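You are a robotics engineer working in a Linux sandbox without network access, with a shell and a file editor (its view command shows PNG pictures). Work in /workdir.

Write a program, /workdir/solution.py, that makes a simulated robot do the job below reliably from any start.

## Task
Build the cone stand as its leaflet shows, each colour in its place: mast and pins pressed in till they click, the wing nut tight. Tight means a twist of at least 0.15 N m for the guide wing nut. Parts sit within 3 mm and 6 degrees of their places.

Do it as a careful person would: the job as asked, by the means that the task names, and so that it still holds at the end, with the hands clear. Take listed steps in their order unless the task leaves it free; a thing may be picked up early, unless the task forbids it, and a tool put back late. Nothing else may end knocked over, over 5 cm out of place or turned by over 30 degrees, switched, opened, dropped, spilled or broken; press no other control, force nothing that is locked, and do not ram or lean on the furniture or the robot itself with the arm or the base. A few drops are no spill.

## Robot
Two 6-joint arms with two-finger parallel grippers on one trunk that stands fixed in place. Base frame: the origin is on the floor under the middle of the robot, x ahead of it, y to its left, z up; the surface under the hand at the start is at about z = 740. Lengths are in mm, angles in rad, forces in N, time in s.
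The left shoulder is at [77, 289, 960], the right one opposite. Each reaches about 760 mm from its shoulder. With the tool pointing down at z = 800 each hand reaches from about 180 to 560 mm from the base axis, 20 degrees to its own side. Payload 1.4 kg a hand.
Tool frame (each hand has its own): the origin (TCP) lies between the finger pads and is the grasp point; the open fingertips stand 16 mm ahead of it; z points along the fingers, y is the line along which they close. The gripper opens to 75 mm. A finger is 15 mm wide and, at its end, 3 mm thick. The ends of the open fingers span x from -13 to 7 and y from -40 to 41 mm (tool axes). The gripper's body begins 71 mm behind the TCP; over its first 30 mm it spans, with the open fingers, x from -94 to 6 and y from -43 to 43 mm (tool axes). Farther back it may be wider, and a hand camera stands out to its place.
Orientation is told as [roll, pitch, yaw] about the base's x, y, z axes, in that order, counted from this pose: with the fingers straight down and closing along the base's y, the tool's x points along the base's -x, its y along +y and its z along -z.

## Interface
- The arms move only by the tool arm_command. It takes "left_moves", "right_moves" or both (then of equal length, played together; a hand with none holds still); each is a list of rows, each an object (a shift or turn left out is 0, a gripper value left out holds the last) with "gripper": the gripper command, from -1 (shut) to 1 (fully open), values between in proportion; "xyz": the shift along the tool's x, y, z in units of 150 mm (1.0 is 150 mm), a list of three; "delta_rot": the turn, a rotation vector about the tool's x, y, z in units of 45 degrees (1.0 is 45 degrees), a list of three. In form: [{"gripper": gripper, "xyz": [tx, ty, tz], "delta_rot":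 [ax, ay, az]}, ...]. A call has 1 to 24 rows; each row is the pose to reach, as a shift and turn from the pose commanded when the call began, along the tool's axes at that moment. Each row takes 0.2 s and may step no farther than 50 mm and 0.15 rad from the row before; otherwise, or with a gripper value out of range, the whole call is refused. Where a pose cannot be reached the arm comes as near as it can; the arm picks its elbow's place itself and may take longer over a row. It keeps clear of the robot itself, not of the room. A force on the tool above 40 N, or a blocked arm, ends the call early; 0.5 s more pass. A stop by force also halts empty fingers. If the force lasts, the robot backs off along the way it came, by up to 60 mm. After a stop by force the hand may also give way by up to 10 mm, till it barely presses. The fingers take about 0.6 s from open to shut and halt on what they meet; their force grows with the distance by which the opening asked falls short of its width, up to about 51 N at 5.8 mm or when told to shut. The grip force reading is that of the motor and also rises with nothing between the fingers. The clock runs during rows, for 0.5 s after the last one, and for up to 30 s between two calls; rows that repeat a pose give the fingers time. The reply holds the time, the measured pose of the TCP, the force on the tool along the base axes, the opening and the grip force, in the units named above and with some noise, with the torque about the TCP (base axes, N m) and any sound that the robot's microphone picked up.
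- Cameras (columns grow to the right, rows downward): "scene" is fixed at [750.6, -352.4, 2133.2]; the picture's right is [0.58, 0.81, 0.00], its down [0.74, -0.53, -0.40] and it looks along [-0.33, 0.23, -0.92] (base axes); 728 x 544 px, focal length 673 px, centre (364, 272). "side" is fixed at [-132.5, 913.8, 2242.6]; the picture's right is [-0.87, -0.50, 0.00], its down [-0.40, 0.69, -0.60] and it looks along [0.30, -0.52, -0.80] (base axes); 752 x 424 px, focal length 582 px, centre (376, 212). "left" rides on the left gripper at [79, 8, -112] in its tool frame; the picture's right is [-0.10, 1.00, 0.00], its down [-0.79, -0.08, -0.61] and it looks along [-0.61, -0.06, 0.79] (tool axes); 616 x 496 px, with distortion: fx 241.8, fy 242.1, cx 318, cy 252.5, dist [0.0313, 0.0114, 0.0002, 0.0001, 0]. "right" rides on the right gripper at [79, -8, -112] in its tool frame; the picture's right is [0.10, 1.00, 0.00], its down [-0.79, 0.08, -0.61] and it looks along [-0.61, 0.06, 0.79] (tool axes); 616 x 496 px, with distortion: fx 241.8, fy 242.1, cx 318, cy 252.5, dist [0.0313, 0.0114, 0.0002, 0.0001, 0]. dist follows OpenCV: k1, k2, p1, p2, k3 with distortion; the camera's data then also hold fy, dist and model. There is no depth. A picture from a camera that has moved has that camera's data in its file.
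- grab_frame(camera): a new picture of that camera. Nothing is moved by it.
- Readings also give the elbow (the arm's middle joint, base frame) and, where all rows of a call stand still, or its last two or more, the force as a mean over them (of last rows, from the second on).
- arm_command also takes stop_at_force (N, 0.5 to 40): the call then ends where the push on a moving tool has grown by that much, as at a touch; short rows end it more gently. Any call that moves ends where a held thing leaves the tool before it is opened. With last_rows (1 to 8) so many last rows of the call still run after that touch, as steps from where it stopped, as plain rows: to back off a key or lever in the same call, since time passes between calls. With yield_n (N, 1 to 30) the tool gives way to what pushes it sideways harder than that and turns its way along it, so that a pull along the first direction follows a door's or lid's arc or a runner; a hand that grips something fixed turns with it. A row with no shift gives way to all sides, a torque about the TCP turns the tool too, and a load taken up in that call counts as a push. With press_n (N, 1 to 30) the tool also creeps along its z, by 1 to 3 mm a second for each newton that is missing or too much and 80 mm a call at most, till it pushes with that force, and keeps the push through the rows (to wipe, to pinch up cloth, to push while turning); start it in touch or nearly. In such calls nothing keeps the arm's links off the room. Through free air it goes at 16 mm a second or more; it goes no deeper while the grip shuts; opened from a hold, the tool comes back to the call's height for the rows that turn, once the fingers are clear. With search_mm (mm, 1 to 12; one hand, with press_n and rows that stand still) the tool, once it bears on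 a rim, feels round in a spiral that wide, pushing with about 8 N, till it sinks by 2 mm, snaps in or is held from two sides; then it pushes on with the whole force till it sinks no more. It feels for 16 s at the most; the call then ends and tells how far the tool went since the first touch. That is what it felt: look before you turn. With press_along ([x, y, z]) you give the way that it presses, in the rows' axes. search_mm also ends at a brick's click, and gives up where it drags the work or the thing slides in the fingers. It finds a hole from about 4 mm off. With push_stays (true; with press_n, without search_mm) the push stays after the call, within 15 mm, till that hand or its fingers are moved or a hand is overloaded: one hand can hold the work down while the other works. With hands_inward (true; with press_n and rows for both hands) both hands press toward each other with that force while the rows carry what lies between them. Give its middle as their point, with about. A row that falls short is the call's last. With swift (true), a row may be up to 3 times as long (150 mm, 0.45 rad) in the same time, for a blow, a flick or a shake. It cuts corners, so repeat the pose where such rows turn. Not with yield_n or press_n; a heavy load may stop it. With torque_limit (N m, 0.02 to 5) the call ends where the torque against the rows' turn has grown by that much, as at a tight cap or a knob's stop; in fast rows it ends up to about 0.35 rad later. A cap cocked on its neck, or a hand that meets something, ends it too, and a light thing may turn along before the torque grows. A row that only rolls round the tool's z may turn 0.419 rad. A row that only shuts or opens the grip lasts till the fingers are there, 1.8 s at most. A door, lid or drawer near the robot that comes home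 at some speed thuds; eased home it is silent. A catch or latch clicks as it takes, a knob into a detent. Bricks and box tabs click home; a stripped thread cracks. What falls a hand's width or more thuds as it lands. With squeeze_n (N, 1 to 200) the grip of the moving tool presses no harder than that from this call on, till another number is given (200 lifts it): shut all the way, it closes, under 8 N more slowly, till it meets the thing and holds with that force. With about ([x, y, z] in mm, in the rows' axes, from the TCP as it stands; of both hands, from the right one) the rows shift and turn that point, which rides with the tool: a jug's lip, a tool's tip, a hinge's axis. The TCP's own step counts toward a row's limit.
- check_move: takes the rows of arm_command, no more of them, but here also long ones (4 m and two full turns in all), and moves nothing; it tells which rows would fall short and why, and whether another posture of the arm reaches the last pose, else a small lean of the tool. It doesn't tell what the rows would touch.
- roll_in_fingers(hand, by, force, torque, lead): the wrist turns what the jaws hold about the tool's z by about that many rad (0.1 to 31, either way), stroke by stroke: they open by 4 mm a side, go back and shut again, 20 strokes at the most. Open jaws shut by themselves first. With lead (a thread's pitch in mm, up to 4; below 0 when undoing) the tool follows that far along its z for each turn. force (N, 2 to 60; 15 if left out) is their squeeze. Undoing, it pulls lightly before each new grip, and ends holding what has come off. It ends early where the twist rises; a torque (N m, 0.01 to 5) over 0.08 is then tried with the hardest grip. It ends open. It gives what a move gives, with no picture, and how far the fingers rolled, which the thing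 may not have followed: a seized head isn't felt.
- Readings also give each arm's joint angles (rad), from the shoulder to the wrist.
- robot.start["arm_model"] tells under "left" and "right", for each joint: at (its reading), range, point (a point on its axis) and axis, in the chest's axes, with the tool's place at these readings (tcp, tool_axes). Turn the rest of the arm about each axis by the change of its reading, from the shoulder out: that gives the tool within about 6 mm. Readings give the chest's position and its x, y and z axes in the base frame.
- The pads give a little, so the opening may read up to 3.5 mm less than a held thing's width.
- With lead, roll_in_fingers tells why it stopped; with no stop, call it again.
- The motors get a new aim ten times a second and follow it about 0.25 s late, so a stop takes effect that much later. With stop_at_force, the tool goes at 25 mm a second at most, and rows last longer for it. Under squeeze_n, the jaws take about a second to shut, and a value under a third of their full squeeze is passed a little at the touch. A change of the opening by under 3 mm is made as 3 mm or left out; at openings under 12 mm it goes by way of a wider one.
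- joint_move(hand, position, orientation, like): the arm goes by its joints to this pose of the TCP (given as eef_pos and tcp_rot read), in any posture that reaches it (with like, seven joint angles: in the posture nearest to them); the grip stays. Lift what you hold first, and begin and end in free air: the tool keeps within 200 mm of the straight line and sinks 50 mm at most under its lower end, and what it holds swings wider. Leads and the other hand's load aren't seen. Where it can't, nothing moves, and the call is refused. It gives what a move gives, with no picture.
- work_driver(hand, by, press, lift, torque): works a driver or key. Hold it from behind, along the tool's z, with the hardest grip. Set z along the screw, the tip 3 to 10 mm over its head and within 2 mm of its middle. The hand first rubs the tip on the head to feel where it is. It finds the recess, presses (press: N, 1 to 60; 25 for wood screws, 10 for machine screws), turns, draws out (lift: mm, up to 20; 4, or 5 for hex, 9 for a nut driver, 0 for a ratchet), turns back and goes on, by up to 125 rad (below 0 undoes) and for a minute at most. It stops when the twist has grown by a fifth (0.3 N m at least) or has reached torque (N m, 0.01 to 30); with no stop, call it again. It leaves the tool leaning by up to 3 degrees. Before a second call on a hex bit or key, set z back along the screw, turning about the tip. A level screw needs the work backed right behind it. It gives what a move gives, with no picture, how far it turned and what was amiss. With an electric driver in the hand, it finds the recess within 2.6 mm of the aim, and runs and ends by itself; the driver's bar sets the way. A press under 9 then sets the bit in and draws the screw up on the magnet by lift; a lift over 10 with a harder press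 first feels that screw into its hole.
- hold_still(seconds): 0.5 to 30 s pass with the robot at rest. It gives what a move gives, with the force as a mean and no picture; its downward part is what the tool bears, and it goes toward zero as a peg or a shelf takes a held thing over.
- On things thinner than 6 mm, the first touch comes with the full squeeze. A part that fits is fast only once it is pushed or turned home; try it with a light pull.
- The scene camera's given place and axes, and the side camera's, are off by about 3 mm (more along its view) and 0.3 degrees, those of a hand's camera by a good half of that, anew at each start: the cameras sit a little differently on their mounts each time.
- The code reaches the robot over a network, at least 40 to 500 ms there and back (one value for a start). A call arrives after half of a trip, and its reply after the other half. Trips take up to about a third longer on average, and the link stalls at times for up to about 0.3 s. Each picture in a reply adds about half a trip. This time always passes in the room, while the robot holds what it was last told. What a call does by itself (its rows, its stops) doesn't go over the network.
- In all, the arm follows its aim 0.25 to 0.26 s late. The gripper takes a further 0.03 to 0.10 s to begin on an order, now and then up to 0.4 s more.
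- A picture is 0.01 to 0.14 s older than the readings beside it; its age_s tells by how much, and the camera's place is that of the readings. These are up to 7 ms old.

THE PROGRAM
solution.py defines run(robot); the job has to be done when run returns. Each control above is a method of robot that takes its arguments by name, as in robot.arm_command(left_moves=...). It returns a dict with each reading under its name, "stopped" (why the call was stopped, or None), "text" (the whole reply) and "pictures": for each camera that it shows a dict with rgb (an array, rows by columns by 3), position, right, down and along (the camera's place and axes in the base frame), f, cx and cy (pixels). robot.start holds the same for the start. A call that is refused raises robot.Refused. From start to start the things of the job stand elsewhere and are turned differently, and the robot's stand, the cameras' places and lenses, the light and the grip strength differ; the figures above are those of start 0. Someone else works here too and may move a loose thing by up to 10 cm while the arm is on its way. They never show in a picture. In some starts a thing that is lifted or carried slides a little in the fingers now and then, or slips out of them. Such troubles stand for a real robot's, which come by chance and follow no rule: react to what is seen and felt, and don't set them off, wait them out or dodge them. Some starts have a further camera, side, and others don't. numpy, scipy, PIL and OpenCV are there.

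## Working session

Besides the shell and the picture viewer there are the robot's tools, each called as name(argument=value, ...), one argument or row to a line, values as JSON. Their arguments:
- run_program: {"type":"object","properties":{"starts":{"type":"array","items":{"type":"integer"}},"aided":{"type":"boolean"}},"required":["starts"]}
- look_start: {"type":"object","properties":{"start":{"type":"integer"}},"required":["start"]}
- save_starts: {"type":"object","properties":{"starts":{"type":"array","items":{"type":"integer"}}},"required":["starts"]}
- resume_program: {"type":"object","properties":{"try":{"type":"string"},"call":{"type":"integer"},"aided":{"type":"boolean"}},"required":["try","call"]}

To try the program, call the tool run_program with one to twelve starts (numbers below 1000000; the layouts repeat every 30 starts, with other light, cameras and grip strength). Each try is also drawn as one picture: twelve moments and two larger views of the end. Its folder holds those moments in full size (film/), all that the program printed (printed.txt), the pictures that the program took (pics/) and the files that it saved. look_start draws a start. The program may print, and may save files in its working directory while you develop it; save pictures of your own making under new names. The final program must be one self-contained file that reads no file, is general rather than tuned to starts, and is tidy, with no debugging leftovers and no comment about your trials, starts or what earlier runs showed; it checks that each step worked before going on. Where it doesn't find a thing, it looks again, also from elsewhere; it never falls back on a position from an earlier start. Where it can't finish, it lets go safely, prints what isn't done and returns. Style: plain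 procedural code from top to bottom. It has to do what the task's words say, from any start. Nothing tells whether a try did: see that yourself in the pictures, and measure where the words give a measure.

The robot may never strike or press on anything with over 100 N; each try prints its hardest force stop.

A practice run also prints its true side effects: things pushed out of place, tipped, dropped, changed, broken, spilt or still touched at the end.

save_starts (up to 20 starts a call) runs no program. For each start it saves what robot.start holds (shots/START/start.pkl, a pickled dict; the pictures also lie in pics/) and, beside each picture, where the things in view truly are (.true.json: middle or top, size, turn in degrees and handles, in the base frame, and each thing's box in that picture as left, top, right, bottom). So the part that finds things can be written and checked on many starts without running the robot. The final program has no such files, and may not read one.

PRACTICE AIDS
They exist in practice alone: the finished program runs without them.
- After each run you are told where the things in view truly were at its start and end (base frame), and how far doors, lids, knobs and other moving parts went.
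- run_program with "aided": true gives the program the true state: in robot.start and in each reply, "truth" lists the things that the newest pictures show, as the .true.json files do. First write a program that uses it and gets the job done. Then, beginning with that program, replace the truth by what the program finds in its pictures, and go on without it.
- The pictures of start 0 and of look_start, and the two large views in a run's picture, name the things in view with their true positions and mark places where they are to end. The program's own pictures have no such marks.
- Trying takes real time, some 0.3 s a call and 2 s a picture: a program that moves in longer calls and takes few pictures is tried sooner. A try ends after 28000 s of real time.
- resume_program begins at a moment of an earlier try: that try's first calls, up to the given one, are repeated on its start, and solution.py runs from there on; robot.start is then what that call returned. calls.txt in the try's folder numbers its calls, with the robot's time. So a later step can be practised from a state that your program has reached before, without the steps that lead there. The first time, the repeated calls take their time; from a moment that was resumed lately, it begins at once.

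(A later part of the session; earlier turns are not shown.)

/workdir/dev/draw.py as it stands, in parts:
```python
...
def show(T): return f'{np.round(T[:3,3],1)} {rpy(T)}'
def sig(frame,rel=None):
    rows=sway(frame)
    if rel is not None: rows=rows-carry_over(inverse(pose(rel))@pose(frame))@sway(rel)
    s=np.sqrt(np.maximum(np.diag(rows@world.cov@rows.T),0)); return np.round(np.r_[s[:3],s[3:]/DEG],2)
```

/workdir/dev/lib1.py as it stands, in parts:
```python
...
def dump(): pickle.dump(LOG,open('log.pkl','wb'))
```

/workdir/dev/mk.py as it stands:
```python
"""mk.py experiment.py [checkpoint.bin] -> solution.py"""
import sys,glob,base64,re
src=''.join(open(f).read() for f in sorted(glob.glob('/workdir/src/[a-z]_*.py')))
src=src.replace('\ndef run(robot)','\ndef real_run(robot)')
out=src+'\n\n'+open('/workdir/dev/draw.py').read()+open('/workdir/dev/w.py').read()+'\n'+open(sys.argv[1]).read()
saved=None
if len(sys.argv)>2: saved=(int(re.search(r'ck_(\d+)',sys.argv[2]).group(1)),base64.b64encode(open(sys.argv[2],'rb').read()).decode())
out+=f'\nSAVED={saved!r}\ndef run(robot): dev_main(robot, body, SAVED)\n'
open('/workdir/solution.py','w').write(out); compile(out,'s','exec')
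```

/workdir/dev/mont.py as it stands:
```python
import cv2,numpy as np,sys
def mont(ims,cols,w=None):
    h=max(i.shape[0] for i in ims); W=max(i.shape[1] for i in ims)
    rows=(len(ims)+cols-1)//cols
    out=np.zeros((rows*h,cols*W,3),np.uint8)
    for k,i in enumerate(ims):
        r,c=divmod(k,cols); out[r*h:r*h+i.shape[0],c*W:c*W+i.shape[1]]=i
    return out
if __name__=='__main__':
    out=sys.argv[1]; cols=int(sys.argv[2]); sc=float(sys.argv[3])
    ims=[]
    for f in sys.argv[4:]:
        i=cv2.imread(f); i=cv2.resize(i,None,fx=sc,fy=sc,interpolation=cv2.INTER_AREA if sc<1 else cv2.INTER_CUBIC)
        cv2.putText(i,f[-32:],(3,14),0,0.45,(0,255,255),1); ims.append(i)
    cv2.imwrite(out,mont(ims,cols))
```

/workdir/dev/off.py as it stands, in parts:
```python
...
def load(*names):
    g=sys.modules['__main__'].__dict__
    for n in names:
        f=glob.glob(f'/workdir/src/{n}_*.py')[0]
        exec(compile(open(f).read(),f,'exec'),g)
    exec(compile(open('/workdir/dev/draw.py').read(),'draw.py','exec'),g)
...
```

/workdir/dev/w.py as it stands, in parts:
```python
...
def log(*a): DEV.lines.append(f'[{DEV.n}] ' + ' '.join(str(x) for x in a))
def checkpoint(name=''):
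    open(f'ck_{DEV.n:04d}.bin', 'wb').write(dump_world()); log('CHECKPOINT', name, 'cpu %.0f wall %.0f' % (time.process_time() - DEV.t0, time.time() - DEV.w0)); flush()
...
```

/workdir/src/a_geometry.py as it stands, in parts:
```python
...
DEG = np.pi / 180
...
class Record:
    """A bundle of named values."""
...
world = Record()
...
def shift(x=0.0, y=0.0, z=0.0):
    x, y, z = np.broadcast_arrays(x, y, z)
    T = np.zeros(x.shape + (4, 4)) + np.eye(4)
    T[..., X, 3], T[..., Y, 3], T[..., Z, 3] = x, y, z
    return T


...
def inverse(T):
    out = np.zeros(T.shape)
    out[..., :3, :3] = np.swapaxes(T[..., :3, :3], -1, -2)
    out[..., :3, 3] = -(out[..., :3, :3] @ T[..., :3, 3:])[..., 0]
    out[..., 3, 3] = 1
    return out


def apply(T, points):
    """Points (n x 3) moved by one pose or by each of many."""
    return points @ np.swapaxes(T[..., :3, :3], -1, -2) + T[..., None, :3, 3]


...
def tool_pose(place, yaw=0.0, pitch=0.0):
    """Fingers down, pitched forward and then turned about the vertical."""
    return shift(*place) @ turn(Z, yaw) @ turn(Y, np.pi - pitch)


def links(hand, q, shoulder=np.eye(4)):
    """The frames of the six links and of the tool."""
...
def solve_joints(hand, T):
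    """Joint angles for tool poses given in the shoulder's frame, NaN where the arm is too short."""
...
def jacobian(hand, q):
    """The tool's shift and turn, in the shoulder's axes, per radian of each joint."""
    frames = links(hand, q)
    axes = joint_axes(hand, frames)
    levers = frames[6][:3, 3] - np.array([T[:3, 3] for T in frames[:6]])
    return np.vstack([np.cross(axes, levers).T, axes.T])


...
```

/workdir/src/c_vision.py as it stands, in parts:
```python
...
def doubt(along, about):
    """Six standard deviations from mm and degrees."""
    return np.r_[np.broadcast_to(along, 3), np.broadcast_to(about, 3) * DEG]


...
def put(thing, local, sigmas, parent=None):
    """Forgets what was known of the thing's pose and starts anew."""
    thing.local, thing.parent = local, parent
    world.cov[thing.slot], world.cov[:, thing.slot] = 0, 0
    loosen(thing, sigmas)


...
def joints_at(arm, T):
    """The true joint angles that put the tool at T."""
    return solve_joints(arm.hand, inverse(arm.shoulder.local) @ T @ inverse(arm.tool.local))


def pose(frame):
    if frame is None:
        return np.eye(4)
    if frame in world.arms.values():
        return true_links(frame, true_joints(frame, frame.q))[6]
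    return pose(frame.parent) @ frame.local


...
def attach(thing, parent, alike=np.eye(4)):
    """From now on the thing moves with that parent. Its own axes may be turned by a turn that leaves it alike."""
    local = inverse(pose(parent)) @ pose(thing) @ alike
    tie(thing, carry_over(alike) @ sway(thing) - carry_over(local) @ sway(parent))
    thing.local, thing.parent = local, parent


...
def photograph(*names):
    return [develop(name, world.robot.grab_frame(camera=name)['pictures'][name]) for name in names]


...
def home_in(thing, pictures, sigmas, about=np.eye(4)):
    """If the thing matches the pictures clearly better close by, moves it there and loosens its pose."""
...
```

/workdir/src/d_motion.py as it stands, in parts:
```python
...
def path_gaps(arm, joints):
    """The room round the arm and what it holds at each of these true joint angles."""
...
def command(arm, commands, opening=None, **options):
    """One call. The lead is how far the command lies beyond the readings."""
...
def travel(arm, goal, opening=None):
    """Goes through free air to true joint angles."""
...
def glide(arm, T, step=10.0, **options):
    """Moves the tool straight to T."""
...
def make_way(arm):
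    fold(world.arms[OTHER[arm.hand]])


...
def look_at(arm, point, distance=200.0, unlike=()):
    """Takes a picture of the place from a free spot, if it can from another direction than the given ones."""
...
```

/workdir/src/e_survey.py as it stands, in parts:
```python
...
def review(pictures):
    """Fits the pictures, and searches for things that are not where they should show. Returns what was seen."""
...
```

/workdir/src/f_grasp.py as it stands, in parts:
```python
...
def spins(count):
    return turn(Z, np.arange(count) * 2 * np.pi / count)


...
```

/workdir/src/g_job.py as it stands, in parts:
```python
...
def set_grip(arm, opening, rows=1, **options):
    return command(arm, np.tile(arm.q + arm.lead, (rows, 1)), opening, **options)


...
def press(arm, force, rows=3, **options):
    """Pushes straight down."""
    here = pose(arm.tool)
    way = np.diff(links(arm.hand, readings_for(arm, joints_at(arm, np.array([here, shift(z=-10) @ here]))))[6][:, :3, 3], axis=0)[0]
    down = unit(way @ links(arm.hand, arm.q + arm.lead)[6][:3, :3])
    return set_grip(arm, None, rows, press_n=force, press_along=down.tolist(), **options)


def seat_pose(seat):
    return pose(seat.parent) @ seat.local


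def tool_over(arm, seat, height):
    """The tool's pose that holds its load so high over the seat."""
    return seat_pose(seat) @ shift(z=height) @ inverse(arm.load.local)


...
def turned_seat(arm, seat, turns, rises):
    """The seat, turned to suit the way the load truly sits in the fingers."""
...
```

```bash
cd /workdir; cat > dev/x5.py <<'E'
def body(robot):
    for a in world.arms.values(): a.lead=np.clip(a.lead,-.4*DEG,.4*DEG)
    arm=world.arms['right']; make_way(arm); data=[]
    for yaw,pitch in ((10,45),(55,45),(10,15)):
        T=tool_pose((450,-256,742),yaw*DEG,pitch*DEG)@shift(z=-16)
        if yaw==55: T=tool_pose((470,-250,742),yaw*DEG,pitch*DEG)@shift(z=-16)
        arm.opening=0; log('gaps',path_gaps(arm,joints_at(arm,np.array([shift(z=z)@T for z in (8,30)]))))
        travel(arm,joints_at(arm,shift(z=25)@T),0)
        review(photograph('right'))
        glide(arm,shift(z=-25)@T,5,stop_at_force=6,touching=True); log('touch',show(pose(arm.tool)),show(T))
        T0=links('right',arm.q)[6]
        def rec(tag):
            data.append((yaw,pitch,arm.q.copy(),arm.lead.copy(),arm.force.copy(),arm.moment.copy()))
            log(tag,'lead',arm.lead/DEG,'tau',-jacobian('right',arm.q).T@np.r_[arm.force/1000,arm.moment],show(pose(arm.tool)))
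        for d in (5,10,15,20,27,35,45,25,10,0):
            if arm.force[Z]>27 and d>last: continue
            q=solve_joints('right',shift(z=-d)@T0); last=d
            r=command(arm,np.linspace(arm.q+arm.lead,q,3)[[1,2,2,2]]); rec(d)
            if r['stopped']: break
            if d==20: photograph('right')
        glide(arm,shift(z=30)@T,8)
    pickle.dump(data,open('k.pkl','wb'))
E
python3 dev/mk.py dev/x5.py runs/016_start0/ck_0021.bin && echo OK
```

```text
OK
```

resume_program(
  try="016_start0",
  call=21,
)

```text
start 0: the program ran to its end; ended at 144 s after 38 calls; force stops 1, the hardest at 40 N; side effects: none; picture: runs/020_start0/film.png
truly, at the start (base frame, mm): stand base middle [431.0, -78.0, 762.0], turned -87.0 degrees; cone dish middle [235.0, 117.0, 748.0], turned 106.0 degrees; felt pad middle [313.0, -329.0, 760.0], turned 175.0 degrees; cone holder middle [568.0, -363.0, 765.0], turned -36.0 degrees; topstitch cone middle [370.0, 242.0, 798.0], turned -61.0 degrees; cone dish middle [352.0, 139.0, 748.0], turned -178.0 degrees; felt pad middle [307.0, -401.0, 760.0], turned 175.0 degrees; cone holder middle [205.0, -298.0, 773.0], turned -157.0 degrees; topstitch cone middle [570.0, 265.0, 798.0], turned -121.0 degrees; cone dish middle [471.0, 130.0, 748.0], turned 180.0 degrees; felt pad middle [300.0, -472.0, 760.0], turned 175.0 degrees; cone holder middle [201.0, -472.0, 773.0], turned 108.0 degrees; topstitch cone middle [231.0, 228.0, 798.0], turned 128.0 degrees; mast collar middle [264.0, -235.0, 747.0], turned -93.0 degrees; thread guide middle [289.0, -95.0, 758.0], turned -90.0 degrees; brass washer middle [227.0, -393.0, 758.0], turned 175.0 degrees
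truly, at the end (base frame, mm): stand base middle [431.0, -78.0, 762.0], turned -87.0 degrees; cone dish middle [235.0, 117.0, 748.0], turned 106.0 degrees; felt pad middle [313.0, -329.0, 760.0], turned 175.0 degrees; cone holder middle [568.0, -363.0, 765.0], turned -36.0 degrees; topstitch cone middle [370.0, 242.0, 798.0], turned -61.0 degrees; cone dish middle [352.0, 139.0, 748.0], turned -178.0 degrees; felt pad middle [307.0, -401.0, 760.0], turned 175.0 degrees; cone holder middle [205.0, -298.0, 773.0], turned -157.0 degrees; topstitch cone middle [570.0, 265.0, 798.0], turned -121.0 degrees; cone dish middle [471.0, 130.0, 748.0], turned 180.0 degrees; felt pad middle [300.0, -472.0, 760.0], turned 175.0 degrees; cone holder middle [201.0, -472.0, 773.0], turned 108.0 degrees; topstitch cone middle [231.0, 228.0, 798.0], turned 128.0 degrees; mast collar middle [264.0, -235.0, 747.0], turned -93.0 degrees; thread guide middle [289.0, -95.0, 758.0], turned -90.0 degrees; brass washer middle [227.0, -393.0, 758.0], turned 175.0 degrees
```

```bash
cd /workdir; grep -v ' fit ' runs/020_start0/log.txt | cut -c1-200
```

```text
[21] gaps [ 4.51 26.51]
[22]     r 15  t 86.9 [438.3, -257.1, 779.3] F [-2.3, 0.8, 1.2] M [-0.01, 0.06, -0.04] w 0.0 39.3
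[24]     r 11 {'stop_at_force': 6} t 90.3 [439.4, -259.5, 759.8] F [-0.8, 0.1, 2.0] M [-0.05, 0.08, -0.02] w 0.0 39.4 stopped in row 7 (right hand): the force on the tool changed by as much as was ask
[24] touch [ 441.8 -257.   756. ] [ 179.5   45.7 -170.5] [ 438.9 -258.   753.3] [-180.   45. -170.]
[25]     r 4  t 91.8 [439.3, -259.5, 759.3] F [-4.5, -0.9, 7.6] M [0.03, 0.05, -0.01] w 0.0 39.3
[25] 5 lead [ 0.    1.18 -0.15 -0.91  0.01 -0.01] tau [ 0.17  1.78 -0.24  0.16 -0.02 -0.02] [ 441.8 -257.   755.5] [ 179.5   45.8 -170.5]
[26]     r 4  t 93.3 [439.2, -259.6, 759.0] F [-8.2, -0.8, 15.3] M [0.04, 0.17, -0.02] w 0.0 39.3
[26] 10 lead [ 0.02  2.45 -0.24 -2.1   0.02  0.01] tau [-0.01  3.71 -0.15  0.44  0.11 -0.08] [ 441.7 -257.1  755.2] [ 179.5   45.8 -170.5]
[27]     r 4  t 94.8 [439.1, -259.6, 758.6] F [-10.1, -0.8, 20.5] M [-0.05, 0.24, 0.02] w 0.0 39.3
[27] 15 lead [ 0.03  3.67 -0.45 -3.    0.04  0.  ] tau [-0.12  5.12  0.16  0.76  0.14 -0.01] [ 441.6 -257.1  754.7] [ 179.5   45.9 -170.5]
[28]     r 4  t 96.3 [438.8, -259.7, 757.8] F [-17.8, -2.2, 29.3] M [-0.04, 0.33, 0.0] w 0.0 39.9
[28] 20 lead [-0.    4.68 -1.01 -2.97 -0.06 -0.05] tau [ 0.12  6.62 -1.29  0.49  0.08 -0.03] [ 441.4 -257.1  753.9] [ 179.6   46.4 -170.4]
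[30]     r 4  t 98.2 [439.0, -258.3, 758.8] F [-12.2, -1.4, 14.9] M [-0.01, 0.03, 0.05] w 0.0 39.2
[30] 10 lead [-0.22  2.2  -0.73 -0.78 -0.1  -0.09] tau [-0.03  2.88 -1.86 -0.23  0.09  0.01] [ 441.  -257.1  754.1] [ 179.6   46.3 -170.4]
[31]     r 4  t 99.8 [439.2, -259.4, 759.7] F [-3.7, -0.4, 2.9] M [-0.01, 0.05, -0.01] w 0.0 38.7
[31] 0 lead [ 0.04 -0.18 -0.46  1.16  0.15  0.07] tau [ 0.01  0.25 -0.98 -0.35  0.01 -0.02] [ 441.  -256.9  755. ] [ 179.5   46.1 -170.4]
[32]     r 5  t 101.5 [436.0, -259.6, 785.7] F [-0.6, -0.9, -1.8] M [0.07, -0.03, 0.0] w 0.0 40.1
[32] gaps [ 6.46 13.13]
[33]     r 13  t 104.8 [462.7, -264.6, 778.5] F [-4.9, 1.3, 1.9] M [-0.07, -0.02, -0.08] w 0.0 39.1
[35]     r 11 {'stop_at_force': 6} t 107.5 [463.1, -262.2, 757.1] F [0.8, 0.0, 1.8] M [-0.05, 0.12, -0.03] w 0.0 39.1 stopped in row 7 (right hand): the force on the tool changed by as much as was ask
[35] touch [ 464.6 -261.8  755.8] [ 179.9   44.7 -125.2] [ 463.5 -259.3  753.3] [-180.   45. -125.]
[36]     r 4  t 109.1 [463.1, -262.6, 756.8] F [-0.6, -1.2, 3.5] M [-0.03, 0.07, 0.03] w 0.0 39.5
[36] 5 lead [ 0.04  0.92 -0.06 -0.75 -0.07 -0.12] tau [0.43 1.16 0.52 0.11 0.03 0.01] [ 464.6 -261.7  755.5] [ 179.9   44.8 -125.3]
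[37]     r 4  t 110.6 [463.2, -262.2, 756.4] F [-4.1, -0.9, 7.5] M [-0.04, 0.0, -0.01] w 0.0 39.8
[37] 10 lead [ 0.09  1.7   0.02 -1.62  0.22 -0.16] tau [ 0.22  2.03  0.02 -0.26  0.39 -0.11] [ 464.3 -261.   754.9] [ 179.7   44.9 -125.4]
[38]     r 4  t 112.1 [463.2, -262.1, 755.9] F [-7.0, -2.4, 11.2] M [-0.09, 0.04, 0.03] w 0.0 39.1
[38] 15 lead [ 0.37  2.38  0.08 -2.41  0.97 -0.25] tau [ 0.67  2.82 -0.34 -0.59  0.44 -0.15] [ 464.  -259.5  754.4] [ 179.    45.5 -125.7]
[39]     r 4  t 113.6 [463.1, -262.3, 755.5] F [-6.9, -4.2, 14.3] M [-0.01, 0.1, 0.04] w 0.0 39.4
[39] 20 lead [ 0.65  3.14  0.01 -3.04  1.59 -0.46] tau [ 1.39  3.98  0.4  -0.35  0.47 -0.16] [ 464.3 -259.7  754.2] [ 178.5   46.  -126.2]
[41]     r 4  t 115.5 [463.2, -262.5, 754.6] F [-11.7, -5.8, 19.0] M [-0.07, 0.13, 0.07] w 0.0 39.4
[41] 27 lead [ 0.95  4.17 -0.08 -3.85  2.23 -1.02] tau [ 1.83  4.78 -0.53 -0.98  0.63 -0.27] [ 464.6 -259.9  753.4] [ 177.7   46.6 -127.2]
[42]     r 4  t 117.0 [463.0, -262.7, 753.7] F [-13.9, -6.9, 25.1] M [0.01, 0.22, 0.08] w 0.0 39.9
[42] 35 lead [ 1.56  5.21 -0.14 -4.91  3.75 -1.1 ] tau [ 2.18  6.53 -0.17 -1.03  1.11 -0.42] [ 464.  -260.   752.4] [ 176.4   47.7 -128.1]
[43]     r 4  t 118.4 [460.7, -261.2, 756.0] F [-0.8, 0.2, 2.7] M [0.05, 0.07, 0.01] w 0.0 0.2 stops so far: 1, the hardest at 40 N stopped in row 4 (right hand): the force on the tool passed its limi
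[43] 45 lead [0. 0. 0. 0. 0. 0.] tau [-0.12  0.76  0.16 -0.05  0.31 -0.1 ] [ 462.2 -258.5  755. ] [ 172.1   49.8 -131.7]
[44]     r 5  t 120.2 [465.0, -261.5, 781.6] F [4.6, -2.2, -3.9] M [0.09, 0.0, -0.06] w 0.0 0.0 stops so far: 1, the hardest at 40 N
[44] gaps [ 8.83 29.77]
[45]     r 11  t 123.2 [444.0, -258.3, 781.2] F [-4.2, -1.1, 0.8] M [0.02, -0.03, 0.09] w 0.0 0.0 stops so far: 1, the hardest at 40 N
[47]     r 11 {'stop_at_force': 6} t 126.8 [446.5, -258.4, 758.2] F [-0.7, 0.2, 2.3] M [-0.01, 0.11, -0.02] w 0.0 0.0 stops so far: 1, the hardest at 40 N stopped in row 8 (right hand): the force on t
[47] touch [ 447.5 -257.4  756.7] [-179.4   15.  -169.9] [ 445.9 -256.7  757.5] [-180.   15. -170.]
[48]     r 4  t 128.3 [446.5, -258.0, 758.1] F [-0.6, -0.8, 2.3] M [0.01, 0.0, -0.02] w 0.0 0.1 stops so far: 1, the hardest at 40 N
[48] 5 lead [-0.05  0.79  0.03 -0.71  0.01  0.  ] tau [ 0.3   0.71  0.2  -0.11 -0.13  0.01] [ 447.4 -257.4  756.3] [-179.4   15.1 -169.9]
[49]     r 4  t 129.8 [446.4, -258.0, 757.7] F [-2.6, -0.1, 5.4] M [0.01, -0.03, 0.0] w 0.0 0.2 stops so far: 1, the hardest at 40 N
[49] 10 lead [-0.06  1.43  0.28 -1.71 -0.   -0.  ] tau [-0.07  1.5   0.09 -0.47  0.01 -0.01] [ 447.2 -257.4  756. ] [-179.4   15.  -169.9]
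[50]     r 4  t 131.3 [446.1, -257.9, 757.3] F [-3.5, -0.1, 8.1] M [-0.01, 0.07, -0.03] w 0.0 0.0 stops so far: 1, the hardest at 40 N
[50] 15 lead [-0.08  2.19  0.3  -2.49 -0.01 -0.02] tau [-0.08  2.21  0.19 -0.72 -0.   -0.04] [ 447.2 -257.4  755.8] [-179.4   15.  -169.9]
[51]     r 4  t 132.8 [446.0, -257.7, 757.0] F [-5.1, -0.8, 11.4] M [-0.01, 0.02, 0.0] w 0.0 0.1 stops so far: 1, the hardest at 40 N
[51] 20 lead [-0.11  2.93  0.37 -3.31 -0.02 -0.05] tau [ 0.09  3.13  0.23 -1.   -0.1   0.01] [ 447.1 -257.4  755.5] [-179.4   15.  -169.9]
[53]     r 4  t 134.8 [446.1, -257.8, 756.3] F [-6.0, -1.3, 15.7] M [0.02, 0.13, 0.02] w 0.0 0.1 stops so far: 1, the hardest at 40 N
[53] 27 lead [-0.1   3.93  0.48 -4.41 -0.01 -0.04] tau [ 0.23  4.41  0.63 -1.23 -0.14  0.04] [ 447.2 -257.4  754.8] [-179.4   15.  -169.9]
[54]     r 4  t 136.3 [446.2, -258.2, 755.9] F [-9.9, -1.2, 21.1] M [0.07, 0.1, 0.03] w 0.0 0.0 stops so far: 1, the hardest at 40 N
[54] 35 lead [-0.04  5.12  0.63 -5.81  0.    0.02] tau [ 0.02  5.65  0.19 -2.   -0.03  0.  ] [ 446.9 -257.4  754.2] [-179.4   14.9 -170. ]
[55]     r 4  t 137.8 [446.3, -258.1, 755.2] F [-10.9, -1.3, 27.2] M [0.08, 0.2, 0.02] w 0.0 0.0 stops so far: 1, the hardest at 40 N
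[55] 45 lead [-0.06  6.52  0.94 -7.74 -0.02  0.01] tau [ 0.03  7.59  0.92 -2.23 -0.04 -0.01] [ 447.2 -257.4  753.5] [-179.4   14.8 -170. ]
[56]     r 4  t 139.3 [446.7, -259.0, 756.7] F [-4.2, -0.5, 16.2] M [-0.02, 0.2, -0.04] w 0.0 0.0 stops so far: 1, the hardest at 40 N
[56] 25 lead [ 0.08  3.34  1.12 -4.86 -0.03  0.03] tau [ 0.06  4.91  1.43 -0.86 -0.09 -0.03] [ 447.1 -257.4  754.4] [-179.4   14.5 -170. ]
[57]     r 4  t 140.8 [446.5, -258.6, 757.6] F [0.4, 0.6, 7.7] M [-0.01, 0.08, -0.01] w 0.0 0.2 stops so far: 1, the hardest at 40 N
[57] 10 lead [ 0.02  1.23  0.65 -2.17 -0.03 -0.03] tau [-0.21  2.85  1.73  0.21  0.05 -0.02] [ 447.2 -257.4  755.4] [-179.4   14.6 -169.9]
[58]     r 4  t 142.3 [446.7, -258.6, 758.5] F [2.5, -0.7, 0.6] M [-0.01, 0.03, -0.02] w 0.0 0.1 stops so far: 1, the hardest at 40 N
[58] 0 lead [ 0.02 -0.16  0.43 -0.55 -0.03 -0.03] tau [ 0.39  0.67  1.08  0.57 -0.18  0.03] [ 447.1 -257.4  756. ] [-179.4   14.6 -169.9]
[59]     r 5  t 144.1 [442.8, -259.0, 786.7] F [-0.4, 0.4, -2.4] M [-0.04, -0.04, 0.0] w 0.0 0.2 stops so far: 1, the hardest at 40 N
[59] CHECKPOINT end cpu 2 wall 83
```

```bash
cd /workdir
python3 - <<'E'
import pickle
s,sv,t=pickle.load(open('/workdir/runs/019_start0/tape.pkl','rb'))
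print(t[-1][2]['text']); print(t[-1][2].keys()); print(t[-4][2]['text'])
E
cat > dev/x6.py <<'E'
STIFFNESS=np.array([80,80,80,12,12,12.])
def push(arm,force,rows=6):
    target=arm.q+jacobian(arm.hand,arm.q)[:3].T@np.array(force)/1000/STIFFNESS
    r=command(arm,np.vstack([np.linspace(arm.q+arm.lead,target,rows+1)[1:],target,target]))
    tau=-jacobian(arm.hand,arm.q).T@np.r_[arm.force/1000,arm.moment]
    log('PUSH',force,'lead',arm.lead/DEG,'tau',tau,'K',np.round(tau/(arm.lead+1e-9)),show(pose(arm.tool)))
    return r
def rel(name,seat,thing): log(name,'rel',show(inverse(seat_pose(seat))@pose(thing)))
def body(robot):
    arm=world.arms['left']; mast=arm.load
    seat=turned_seat(arm,Record(parent=world.base,local=shift(75,0,10)),spins(4),(20,))
    glide(arm,tool_over(arm,seat,25),4,touching=True); rel('in',seat,mast)
    press(arm,5,search_mm=5); rel('search',seat,mast); checkpoint('in')
    for f in (4,8,12,16,20,24,28,20,12,4,0):
        if push(arm,(0,0,-f),3)['stopped']: break
        rel('push',seat,mast)
    arm.load=None; attach(mast,world.base); set_grip(arm,30); glide(arm,pose(arm.tool)@shift(z=-30),7)
    put(mast,seat.local,doubt((.3,.3,4),.5),world.base)
    for k in range(2):
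        p=look_at(arm,apply(pose(mast),np.array([[0,0,130.]]))[0],200,[p.direction] if k else []); home_in(mast,[p],doubt((1,1,5),.5)); review([p]); rel('seen',seat,mast); log(sig(mast,world.base))
E
python3 dev/mk.py dev/x6.py runs/019_start0/ck_0039.bin && echo OK
```

```text
t: 128.1
left_eef_pos: [483.2, -84.2, 872.1]
left_tcp_rot: [-2.469, -1.424, 2.583]
left_ft_force: [-0.4, -1.0, 1.7]
left_mean force: [-7.66, 9.32, 21.61]
left_moment: [0.02, 0.5, 0.1]
left_width: 18.2
left_finger_force: 0.1
left_joint angles: [1.005, 1.091, 0.0, 1.663, -1.445, 2.681, -0.143]
left_elbow: [195.9, 84.8, 1081.9]
right_eef_pos: [312.2, -394.5, 1142.7]
right_tcp_rot: [-0.035, -0.913, -0.33]
right_ft_force: [0.6, 0.7, -0.5]
right_mean force: [-0.49, 0.02, 0.32]
right_moment: [0.0, 0.02, -0.01]
right_width: 74.9
right_finger_force: 0.1
right_joint angles: [-0.34, -0.506, 0.0, 1.758, 0.976, 1.597, -0.007]
right_elbow: [-42.1, -264.1, 1191.0]
left joints allow a turn about the tool's z of: [1.745, -0.873]
chest position: [0.1, 0.2, 960.0]
chest axes: [[1.0, 0.0, 0.0], [0.0, 1.0, 0.0], [0.0, 0.0, 1.0]]
stops so far: 1, the hardest at 99 N
stopped in row 1 (left hand): the force on the tool passed its limit at 99 N (the readings are from after the stop); the commanded pose is now the measured one
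dict_keys(['stopped', 'text', 't', 'left_eef_pos', 'left_tcp_rot', 'left_ft_force', 'left_mean force', 'left_moment', 'left_width', 'left_finger_force', 'left_joint angles', 'left_elbow', 'right_eef_pos', 'right_tcp_rot', 'right_ft_force', 'right_mean force', 'right_moment', 'right_width', 'right_finger_force', 'right_joint angles', 'right_elbow', "left joints allow a turn about the tool's z of", 'chest position', 'chest axes', 'stops so far', 'stopped in row 1 (left hand)', 'pictures'])
t: 122.8
left_eef_pos: [477.2, -76.8, 880.9]
left_tcp_rot: [-2.715, -1.515, 2.792]
left_ft_force: [0.4, -0.5, -0.1]
left_mean force: [-3.53, 5.17, 6.79]
left_moment: [-0.03, -0.06, 0.02]
left_width: 9.6
left_finger_force: 51.4
left_joint angles: [1.0, 0.965, 0.0, 1.775, -1.276, 2.646, -0.072]
left_elbow: [188.1, 99.9, 1110.0]
right_eef_pos: [312.1, -394.5, 1143.0]
right_tcp_rot: [-0.035, -0.913, -0.33]
right_ft_force: [-0.4, 1.1, -0.4]
right_mean force: [0.69, 1.53, -2.65]
right_moment: [-0.01, -0.01, 0.01]
right_width: 74.9
right_finger_force: 0.1
right_joint angles: [-0.34, -0.506, 0.0, 1.758, 0.976, 1.597, -0.007]
right_elbow: [-42.1, -264.1, 1191.0]
left joints allow a turn about the tool's z of: [1.92, -2.094]
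the left tool went since the first touch: [2.1, 1.1, -10.6]
chest position: [0.1, -0.2, 960.1]
chest axes: [[1.0, 0.0, 0.0], [0.0, 1.0, 0.0], [0.0, 0.0, 1.0]]
stopped in row 3 (left hand): it sank and bears again, or is held from two sides; the commanded pose is now the measured one
OK
```

resume_program(
  try="019_start0",
  call=39,
)

```text
start 0: the program ran to its end; ended at 157 s after 20 calls; force stops 0; side effects: none; picture: runs/021_start0/film.png
truly, at the start (base frame, mm): stand base middle [431.0, -78.0, 762.0], turned -87.0 degrees; cone dish middle [235.0, 117.0, 748.0], turned 106.0 degrees; felt pad middle [313.0, -329.0, 760.0], turned 175.0 degrees; cone holder middle [568.0, -363.0, 765.0], turned -36.0 degrees; topstitch cone middle [370.0, 242.0, 798.0], turned -61.0 degrees; cone dish middle [352.0, 139.0, 748.0], turned -178.0 degrees; felt pad middle [307.0, -401.0, 760.0], turned 175.0 degrees; cone holder middle [205.0, -298.0, 773.0], turned -157.0 degrees; topstitch cone middle [570.0, 265.0, 798.0], turned -121.0 degrees; cone dish middle [471.0, 130.0, 748.0], turned 180.0 degrees; felt pad middle [300.0, -472.0, 760.0], turned 175.0 degrees; cone holder middle [201.0, -472.0, 773.0], turned 108.0 degrees; topstitch cone middle [231.0, 228.0, 798.0], turned 128.0 degrees; mast collar middle [264.0, -235.0, 747.0], turned -93.0 degrees; thread guide middle [289.0, -95.0, 758.0], turned -90.0 degrees; brass washer middle [227.0, -393.0, 758.0], turned 175.0 degrees
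truly, at the end (base frame, mm): stand base middle [431.0, -78.0, 762.0], turned -87.0 degrees; cone dish middle [235.0, 117.0, 748.0], turned 106.0 degrees; felt pad middle [313.0, -329.0, 760.0], turned 175.0 degrees; cone holder middle [568.0, -363.0, 765.0], turned -36.0 degrees; topstitch cone middle [370.0, 242.0, 798.0], turned -61.0 degrees; cone dish middle [352.0, 139.0, 748.0], turned -178.0 degrees; felt pad middle [307.0, -401.0, 760.0], turned 175.0 degrees; cone holder middle [205.0, -298.0, 773.0], turned -157.0 degrees; topstitch cone middle [570.0, 265.0, 798.0], turned -121.0 degrees; cone dish middle [471.0, 130.0, 748.0], turned 180.0 degrees; felt pad middle [300.0, -472.0, 760.0], turned 175.0 degrees; cone holder middle [201.0, -472.0, 773.0], turned 108.0 degrees; topstitch cone middle [231.0, 228.0, 798.0], turned 128.0 degrees; mast collar middle [264.0, -235.0, 747.0], turned -93.0 degrees; thread guide middle [289.0, -95.0, 758.0], turned -90.0 degrees; brass washer middle [227.0, -393.0, 758.0], turned 175.0 degrees
```

```bash
cd /workdir; cut -c1-230 runs/021_start0/log.txt; python3 dev/mont.py /tmp/m.jpg 2 0.8 runs/021_start0/o00*.jpg
```

```text
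[40]     l 5  t 117.4 [474.9, -77.0, 910.1] F [-2.8, 1.0, 3.1] M [0.12, 0.3, -0.01] w 9.6 51.2
[40] in rel [-0.2 -0.5 33.3] [-0.1 -0.4 -0.1]
[41]     l 3 {'press_n': 5, 'press_along': [1.0, -0.02, -0.01], 'search_mm': 5} t 125.5 [476.5, -77.6, 881.3] F [-0.3, 0.1, 0.7] M [0.01, 0.04, 0.03] w 9.6 51.2 the left tool went since the first touch: [2.8, 0.6, -12.8] stopped i
[41] search rel [ 6.  -1.4  5.3] [-0.5 -2.4 -0. ]
[41] CHECKPOINT in cpu 0 wall 76
[42]     l 5  t 127.2 [476.3, -77.8, 880.8] F [2.1, -0.7, 2.5] M [0.01, -0.1, -0.05] w 9.6 50.5
[42] PUSH (0, 0, -4) lead [-0.02  1.47  0.86  2.89  0.32  0.11] tau [ 0.45  1.49  1.21  0.49  0.23 -0.04] K [-1265.    58.    81.    10.    41.   -18.] [471.6 -75.1 887.4] [-13.7  85.6 -11.2]
[42] push rel [ 6.  -1.4  5.2] [-0.4 -2.5 -0.1]
[43]     l 5  t 128.9 [476.4, -77.8, 879.9] F [1.3, -0.7, 7.1] M [0.08, -0.14, -0.08] w 9.6 51.7
[43] PUSH (0, 0, -8) lead [ 0.03  2.94  1.73  5.8   0.59 -0.05] tau [0.12 3.82 2.49 1.15 0.3  0.03] K [223.  74.  82.  11.  30. -32.] [471.6 -75.2 886.5] [-12.1  85.7  -9.7]
[43] push rel [ 5.7 -1.2  4.3] [-0.3 -2.4 -0.3]
[44]     l 5  t 130.6 [475.5, -78.0, 878.3] F [1.9, -0.4, 9.8] M [0.08, -0.15, -0.14] w 9.6 51.2
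[44] PUSH (0, 0, -12) lead [-0.09  4.39  2.55  8.83  0.71  0.23] tau [0.41 5.24 3.34 1.58 0.35 0.04] K [-259.   68.   75.   10.   28.   11.] [470.9 -75.3 884.9] [-5.9 85.9 -3.7]
[44] push rel [ 4.7 -0.2  2.6] [ 0.2 -2.2 -0.4]
[45]     l 5  t 132.3 [476.1, -77.2, 877.3] F [0.3, -0.5, 16.3] M [0.15, 0.01, -0.08] w 9.6 51.0
[45] PUSH (0, 0, -16) lead [ 0.1   5.75  3.52 12.24  0.92  0.46] tau [-0.17  8.43  4.99  2.41  0.35  0.13] K [-102.   84.   81.   11.   22.   16.] [470.9 -74.9 883.4] [ 0.5 85.9  2.6]
[45] push rel [4.9 1.2 1.2] [ 0.7 -2.3 -0.5]
[46]     l 5  t 134.1 [476.9, -77.9, 873.6] F [1.9, 1.0, 18.9] M [0.27, 0.14, -0.07] w 9.6 51.5 heard: snap
[46] PUSH (0, 0, -20) lead [ 0.2   7.28  4.18 14.44  2.33  0.6 ] tau [1.06 9.61 5.55 2.68 0.09 0.34] K [311.  76.  76.  11.   2.  32.] [470.8 -76.8 880.2] [17.4 85.9 18.3]
[46] push rel [ 4.3  1.9 -2. ] [ 1.9 -2.  -1.7]
[47]     l 5  t 135.8 [476.6, -78.2, 872.9] F [0.5, -1.7, 22.4] M [0.19, 0.1, 0.12] w 9.6 51.2
[47] PUSH (0, 0, -24) lead [-0.01  8.78  5.12 18.79  1.43  0.81] tau [-0.4  11.66  7.06  3.39  0.39  0.16] K [2437.   76.   79.   10.   16.   11.] [470.5 -76.9 879.2] [23.4 85.6 23.9]
[47] push rel [ 4.3  2.8 -3. ] [ 2.4 -2.2 -2.1]
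[48]     l 5  t 137.5 [476.2, -77.2, 867.0] F [1.6, -1.3, 26.1] M [0.16, 0.05, 0.07] w 9.6 51.4
[48] PUSH (0, 0, -28) lead [ 0.09  9.86  5.86 21.67  1.86  0.63] tau [ 0.13 13.67  8.25  4.06  0.39  0.16] K [88. 79. 81. 11. 12. 14.] [470.1 -76.  873.3] [33.7 85.4 33.7]
[48] push rel [ 3.6  5.6 -8.8] [ 3.2 -2.  -2.6]
[49]     l 5  t 139.2 [477.2, -78.2, 873.1] F [1.4, -1.3, 19.2] M [0.18, 0.18, 0.17] w 9.6 50.8
[49] PUSH (0, 0, -20) lead [ 0.07  7.81  4.29 16.43  1.18  0.54] tau [0.16 9.98 6.07 2.89 0.29 0.16] K [129.  73.  81.  10.  14.  17.] [470.9 -76.8 878.6] [20.8 85.  20.6]
[49] push rel [ 6.1  2.8 -3.4] [ 2.4 -2.8 -2.8]
[50]     l 5  t 140.9 [478.0, -79.7, 876.4] F [3.9, -3.6, 11.9] M [0.15, 0.19, 0.36] w 9.6 50.4
[50] PUSH (0, 0, -12) lead [ 0.04  4.73  2.73  9.44  0.99 -0.31] tau [0.34 6.46 4.65 1.84 0.42 0.02] K [434.  78.  98.  11.  24.  -4.] [471.6 -78.3 882. ] [10.4 85.  10. ]
[50] push rel [ 7.5 -0.7  0. ] [ 1.5 -3.1 -3. ]
[51]     l 5  t 142.6 [478.8, -79.6, 878.6] F [1.6, -1.7, 3.2] M [0.06, 0.05, 0.23] w 9.6 51.2
[51] PUSH (0, 0, -4) lead [ 0.08  1.61  0.92  3.46  0.24 -0.22] tau [ 0.13  1.8   1.45  0.5   0.11 -0.  ] K [88. 64. 90.  8. 27.  0.] [472.3 -78.3 884.3] [ 2.8 84.7  2.4]
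[51] push rel [ 8.8 -2.2  2.3] [ 0.9 -3.4 -2.9]
[52]     l 5  t 144.3 [479.6, -79.1, 879.5] F [2.0, -2.5, -0.3] M [0.17, 0.14, 0.28] w 9.6 51.2
[52] PUSH (0, 0, 0) lead [ 0.11  0.12  0.01 -0.1  -0.01 -0.21] tau [-0.01 -0.12  0.42 -0.18  0.14  0.08] K [  -6.  -57. 1635.  102. -577.  -21.] [473.1 -77.9 885.7] [-1.3 84.6 -1.5]
[52] push rel [ 9.8 -2.7  3.7] [ 0.5 -3.5 -2.8]
[53]     l 1  t 145.5 [479.4, -78.7, 879.0] F [0.5, -2.0, -0.7] M [0.01, -0.03, 0.07] w 29.4 0.1
[54]     l 6  t 147.4 [448.9, -80.6, 875.6] F [2.5, -3.6, -2.0] M [0.01, 0.07, -0.04] w 29.4 0.1
[55]     l 12  t 150.7 [475.0, -107.4, 1062.5] F [1.2, -3.0, -2.0] M [-0.07, -0.1, 0.05] w 29.4 0.0
[56]     l 11  t 153.6 [434.8, -31.9, 1003.6] F [-4.1, 3.7, -3.1] M [-0.01, -0.1, 0.09] w 29.4 0.0
[57]   home mast 0.79 gain 0.50 [ 1.12 -0.05 -2.63 -0.04  0.26 -0.29]
[57]   fit left mast:0.86/181
[57] seen rel [ 1.  -0.4  1.6] [ 0.3  0.4 -0. ]
[57] [0.59 0.6  1.09 0.4  0.37 0.54]
[58]     l 9  t 156.9 [423.2, -77.0, 1008.4] F [-3.4, 6.4, -3.2] M [-0.02, 0.02, -0.03] w 29.4 0.1
[59]   home mast 0.69 gain 0.25 [-0.13  0.68 -9.87 -0.15  0.03 -0.03]
[59]   fit left mast:0.73/131 nut:0.27/34
[59] seen rel [  0.7   0.4 -10.3] [ 0.3  0.5 -0.1]
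[59] [0.82 0.62 0.94 0.22 0.42 0.6 ]
[59] CHECKPOINT end cpu 2 wall 140
```

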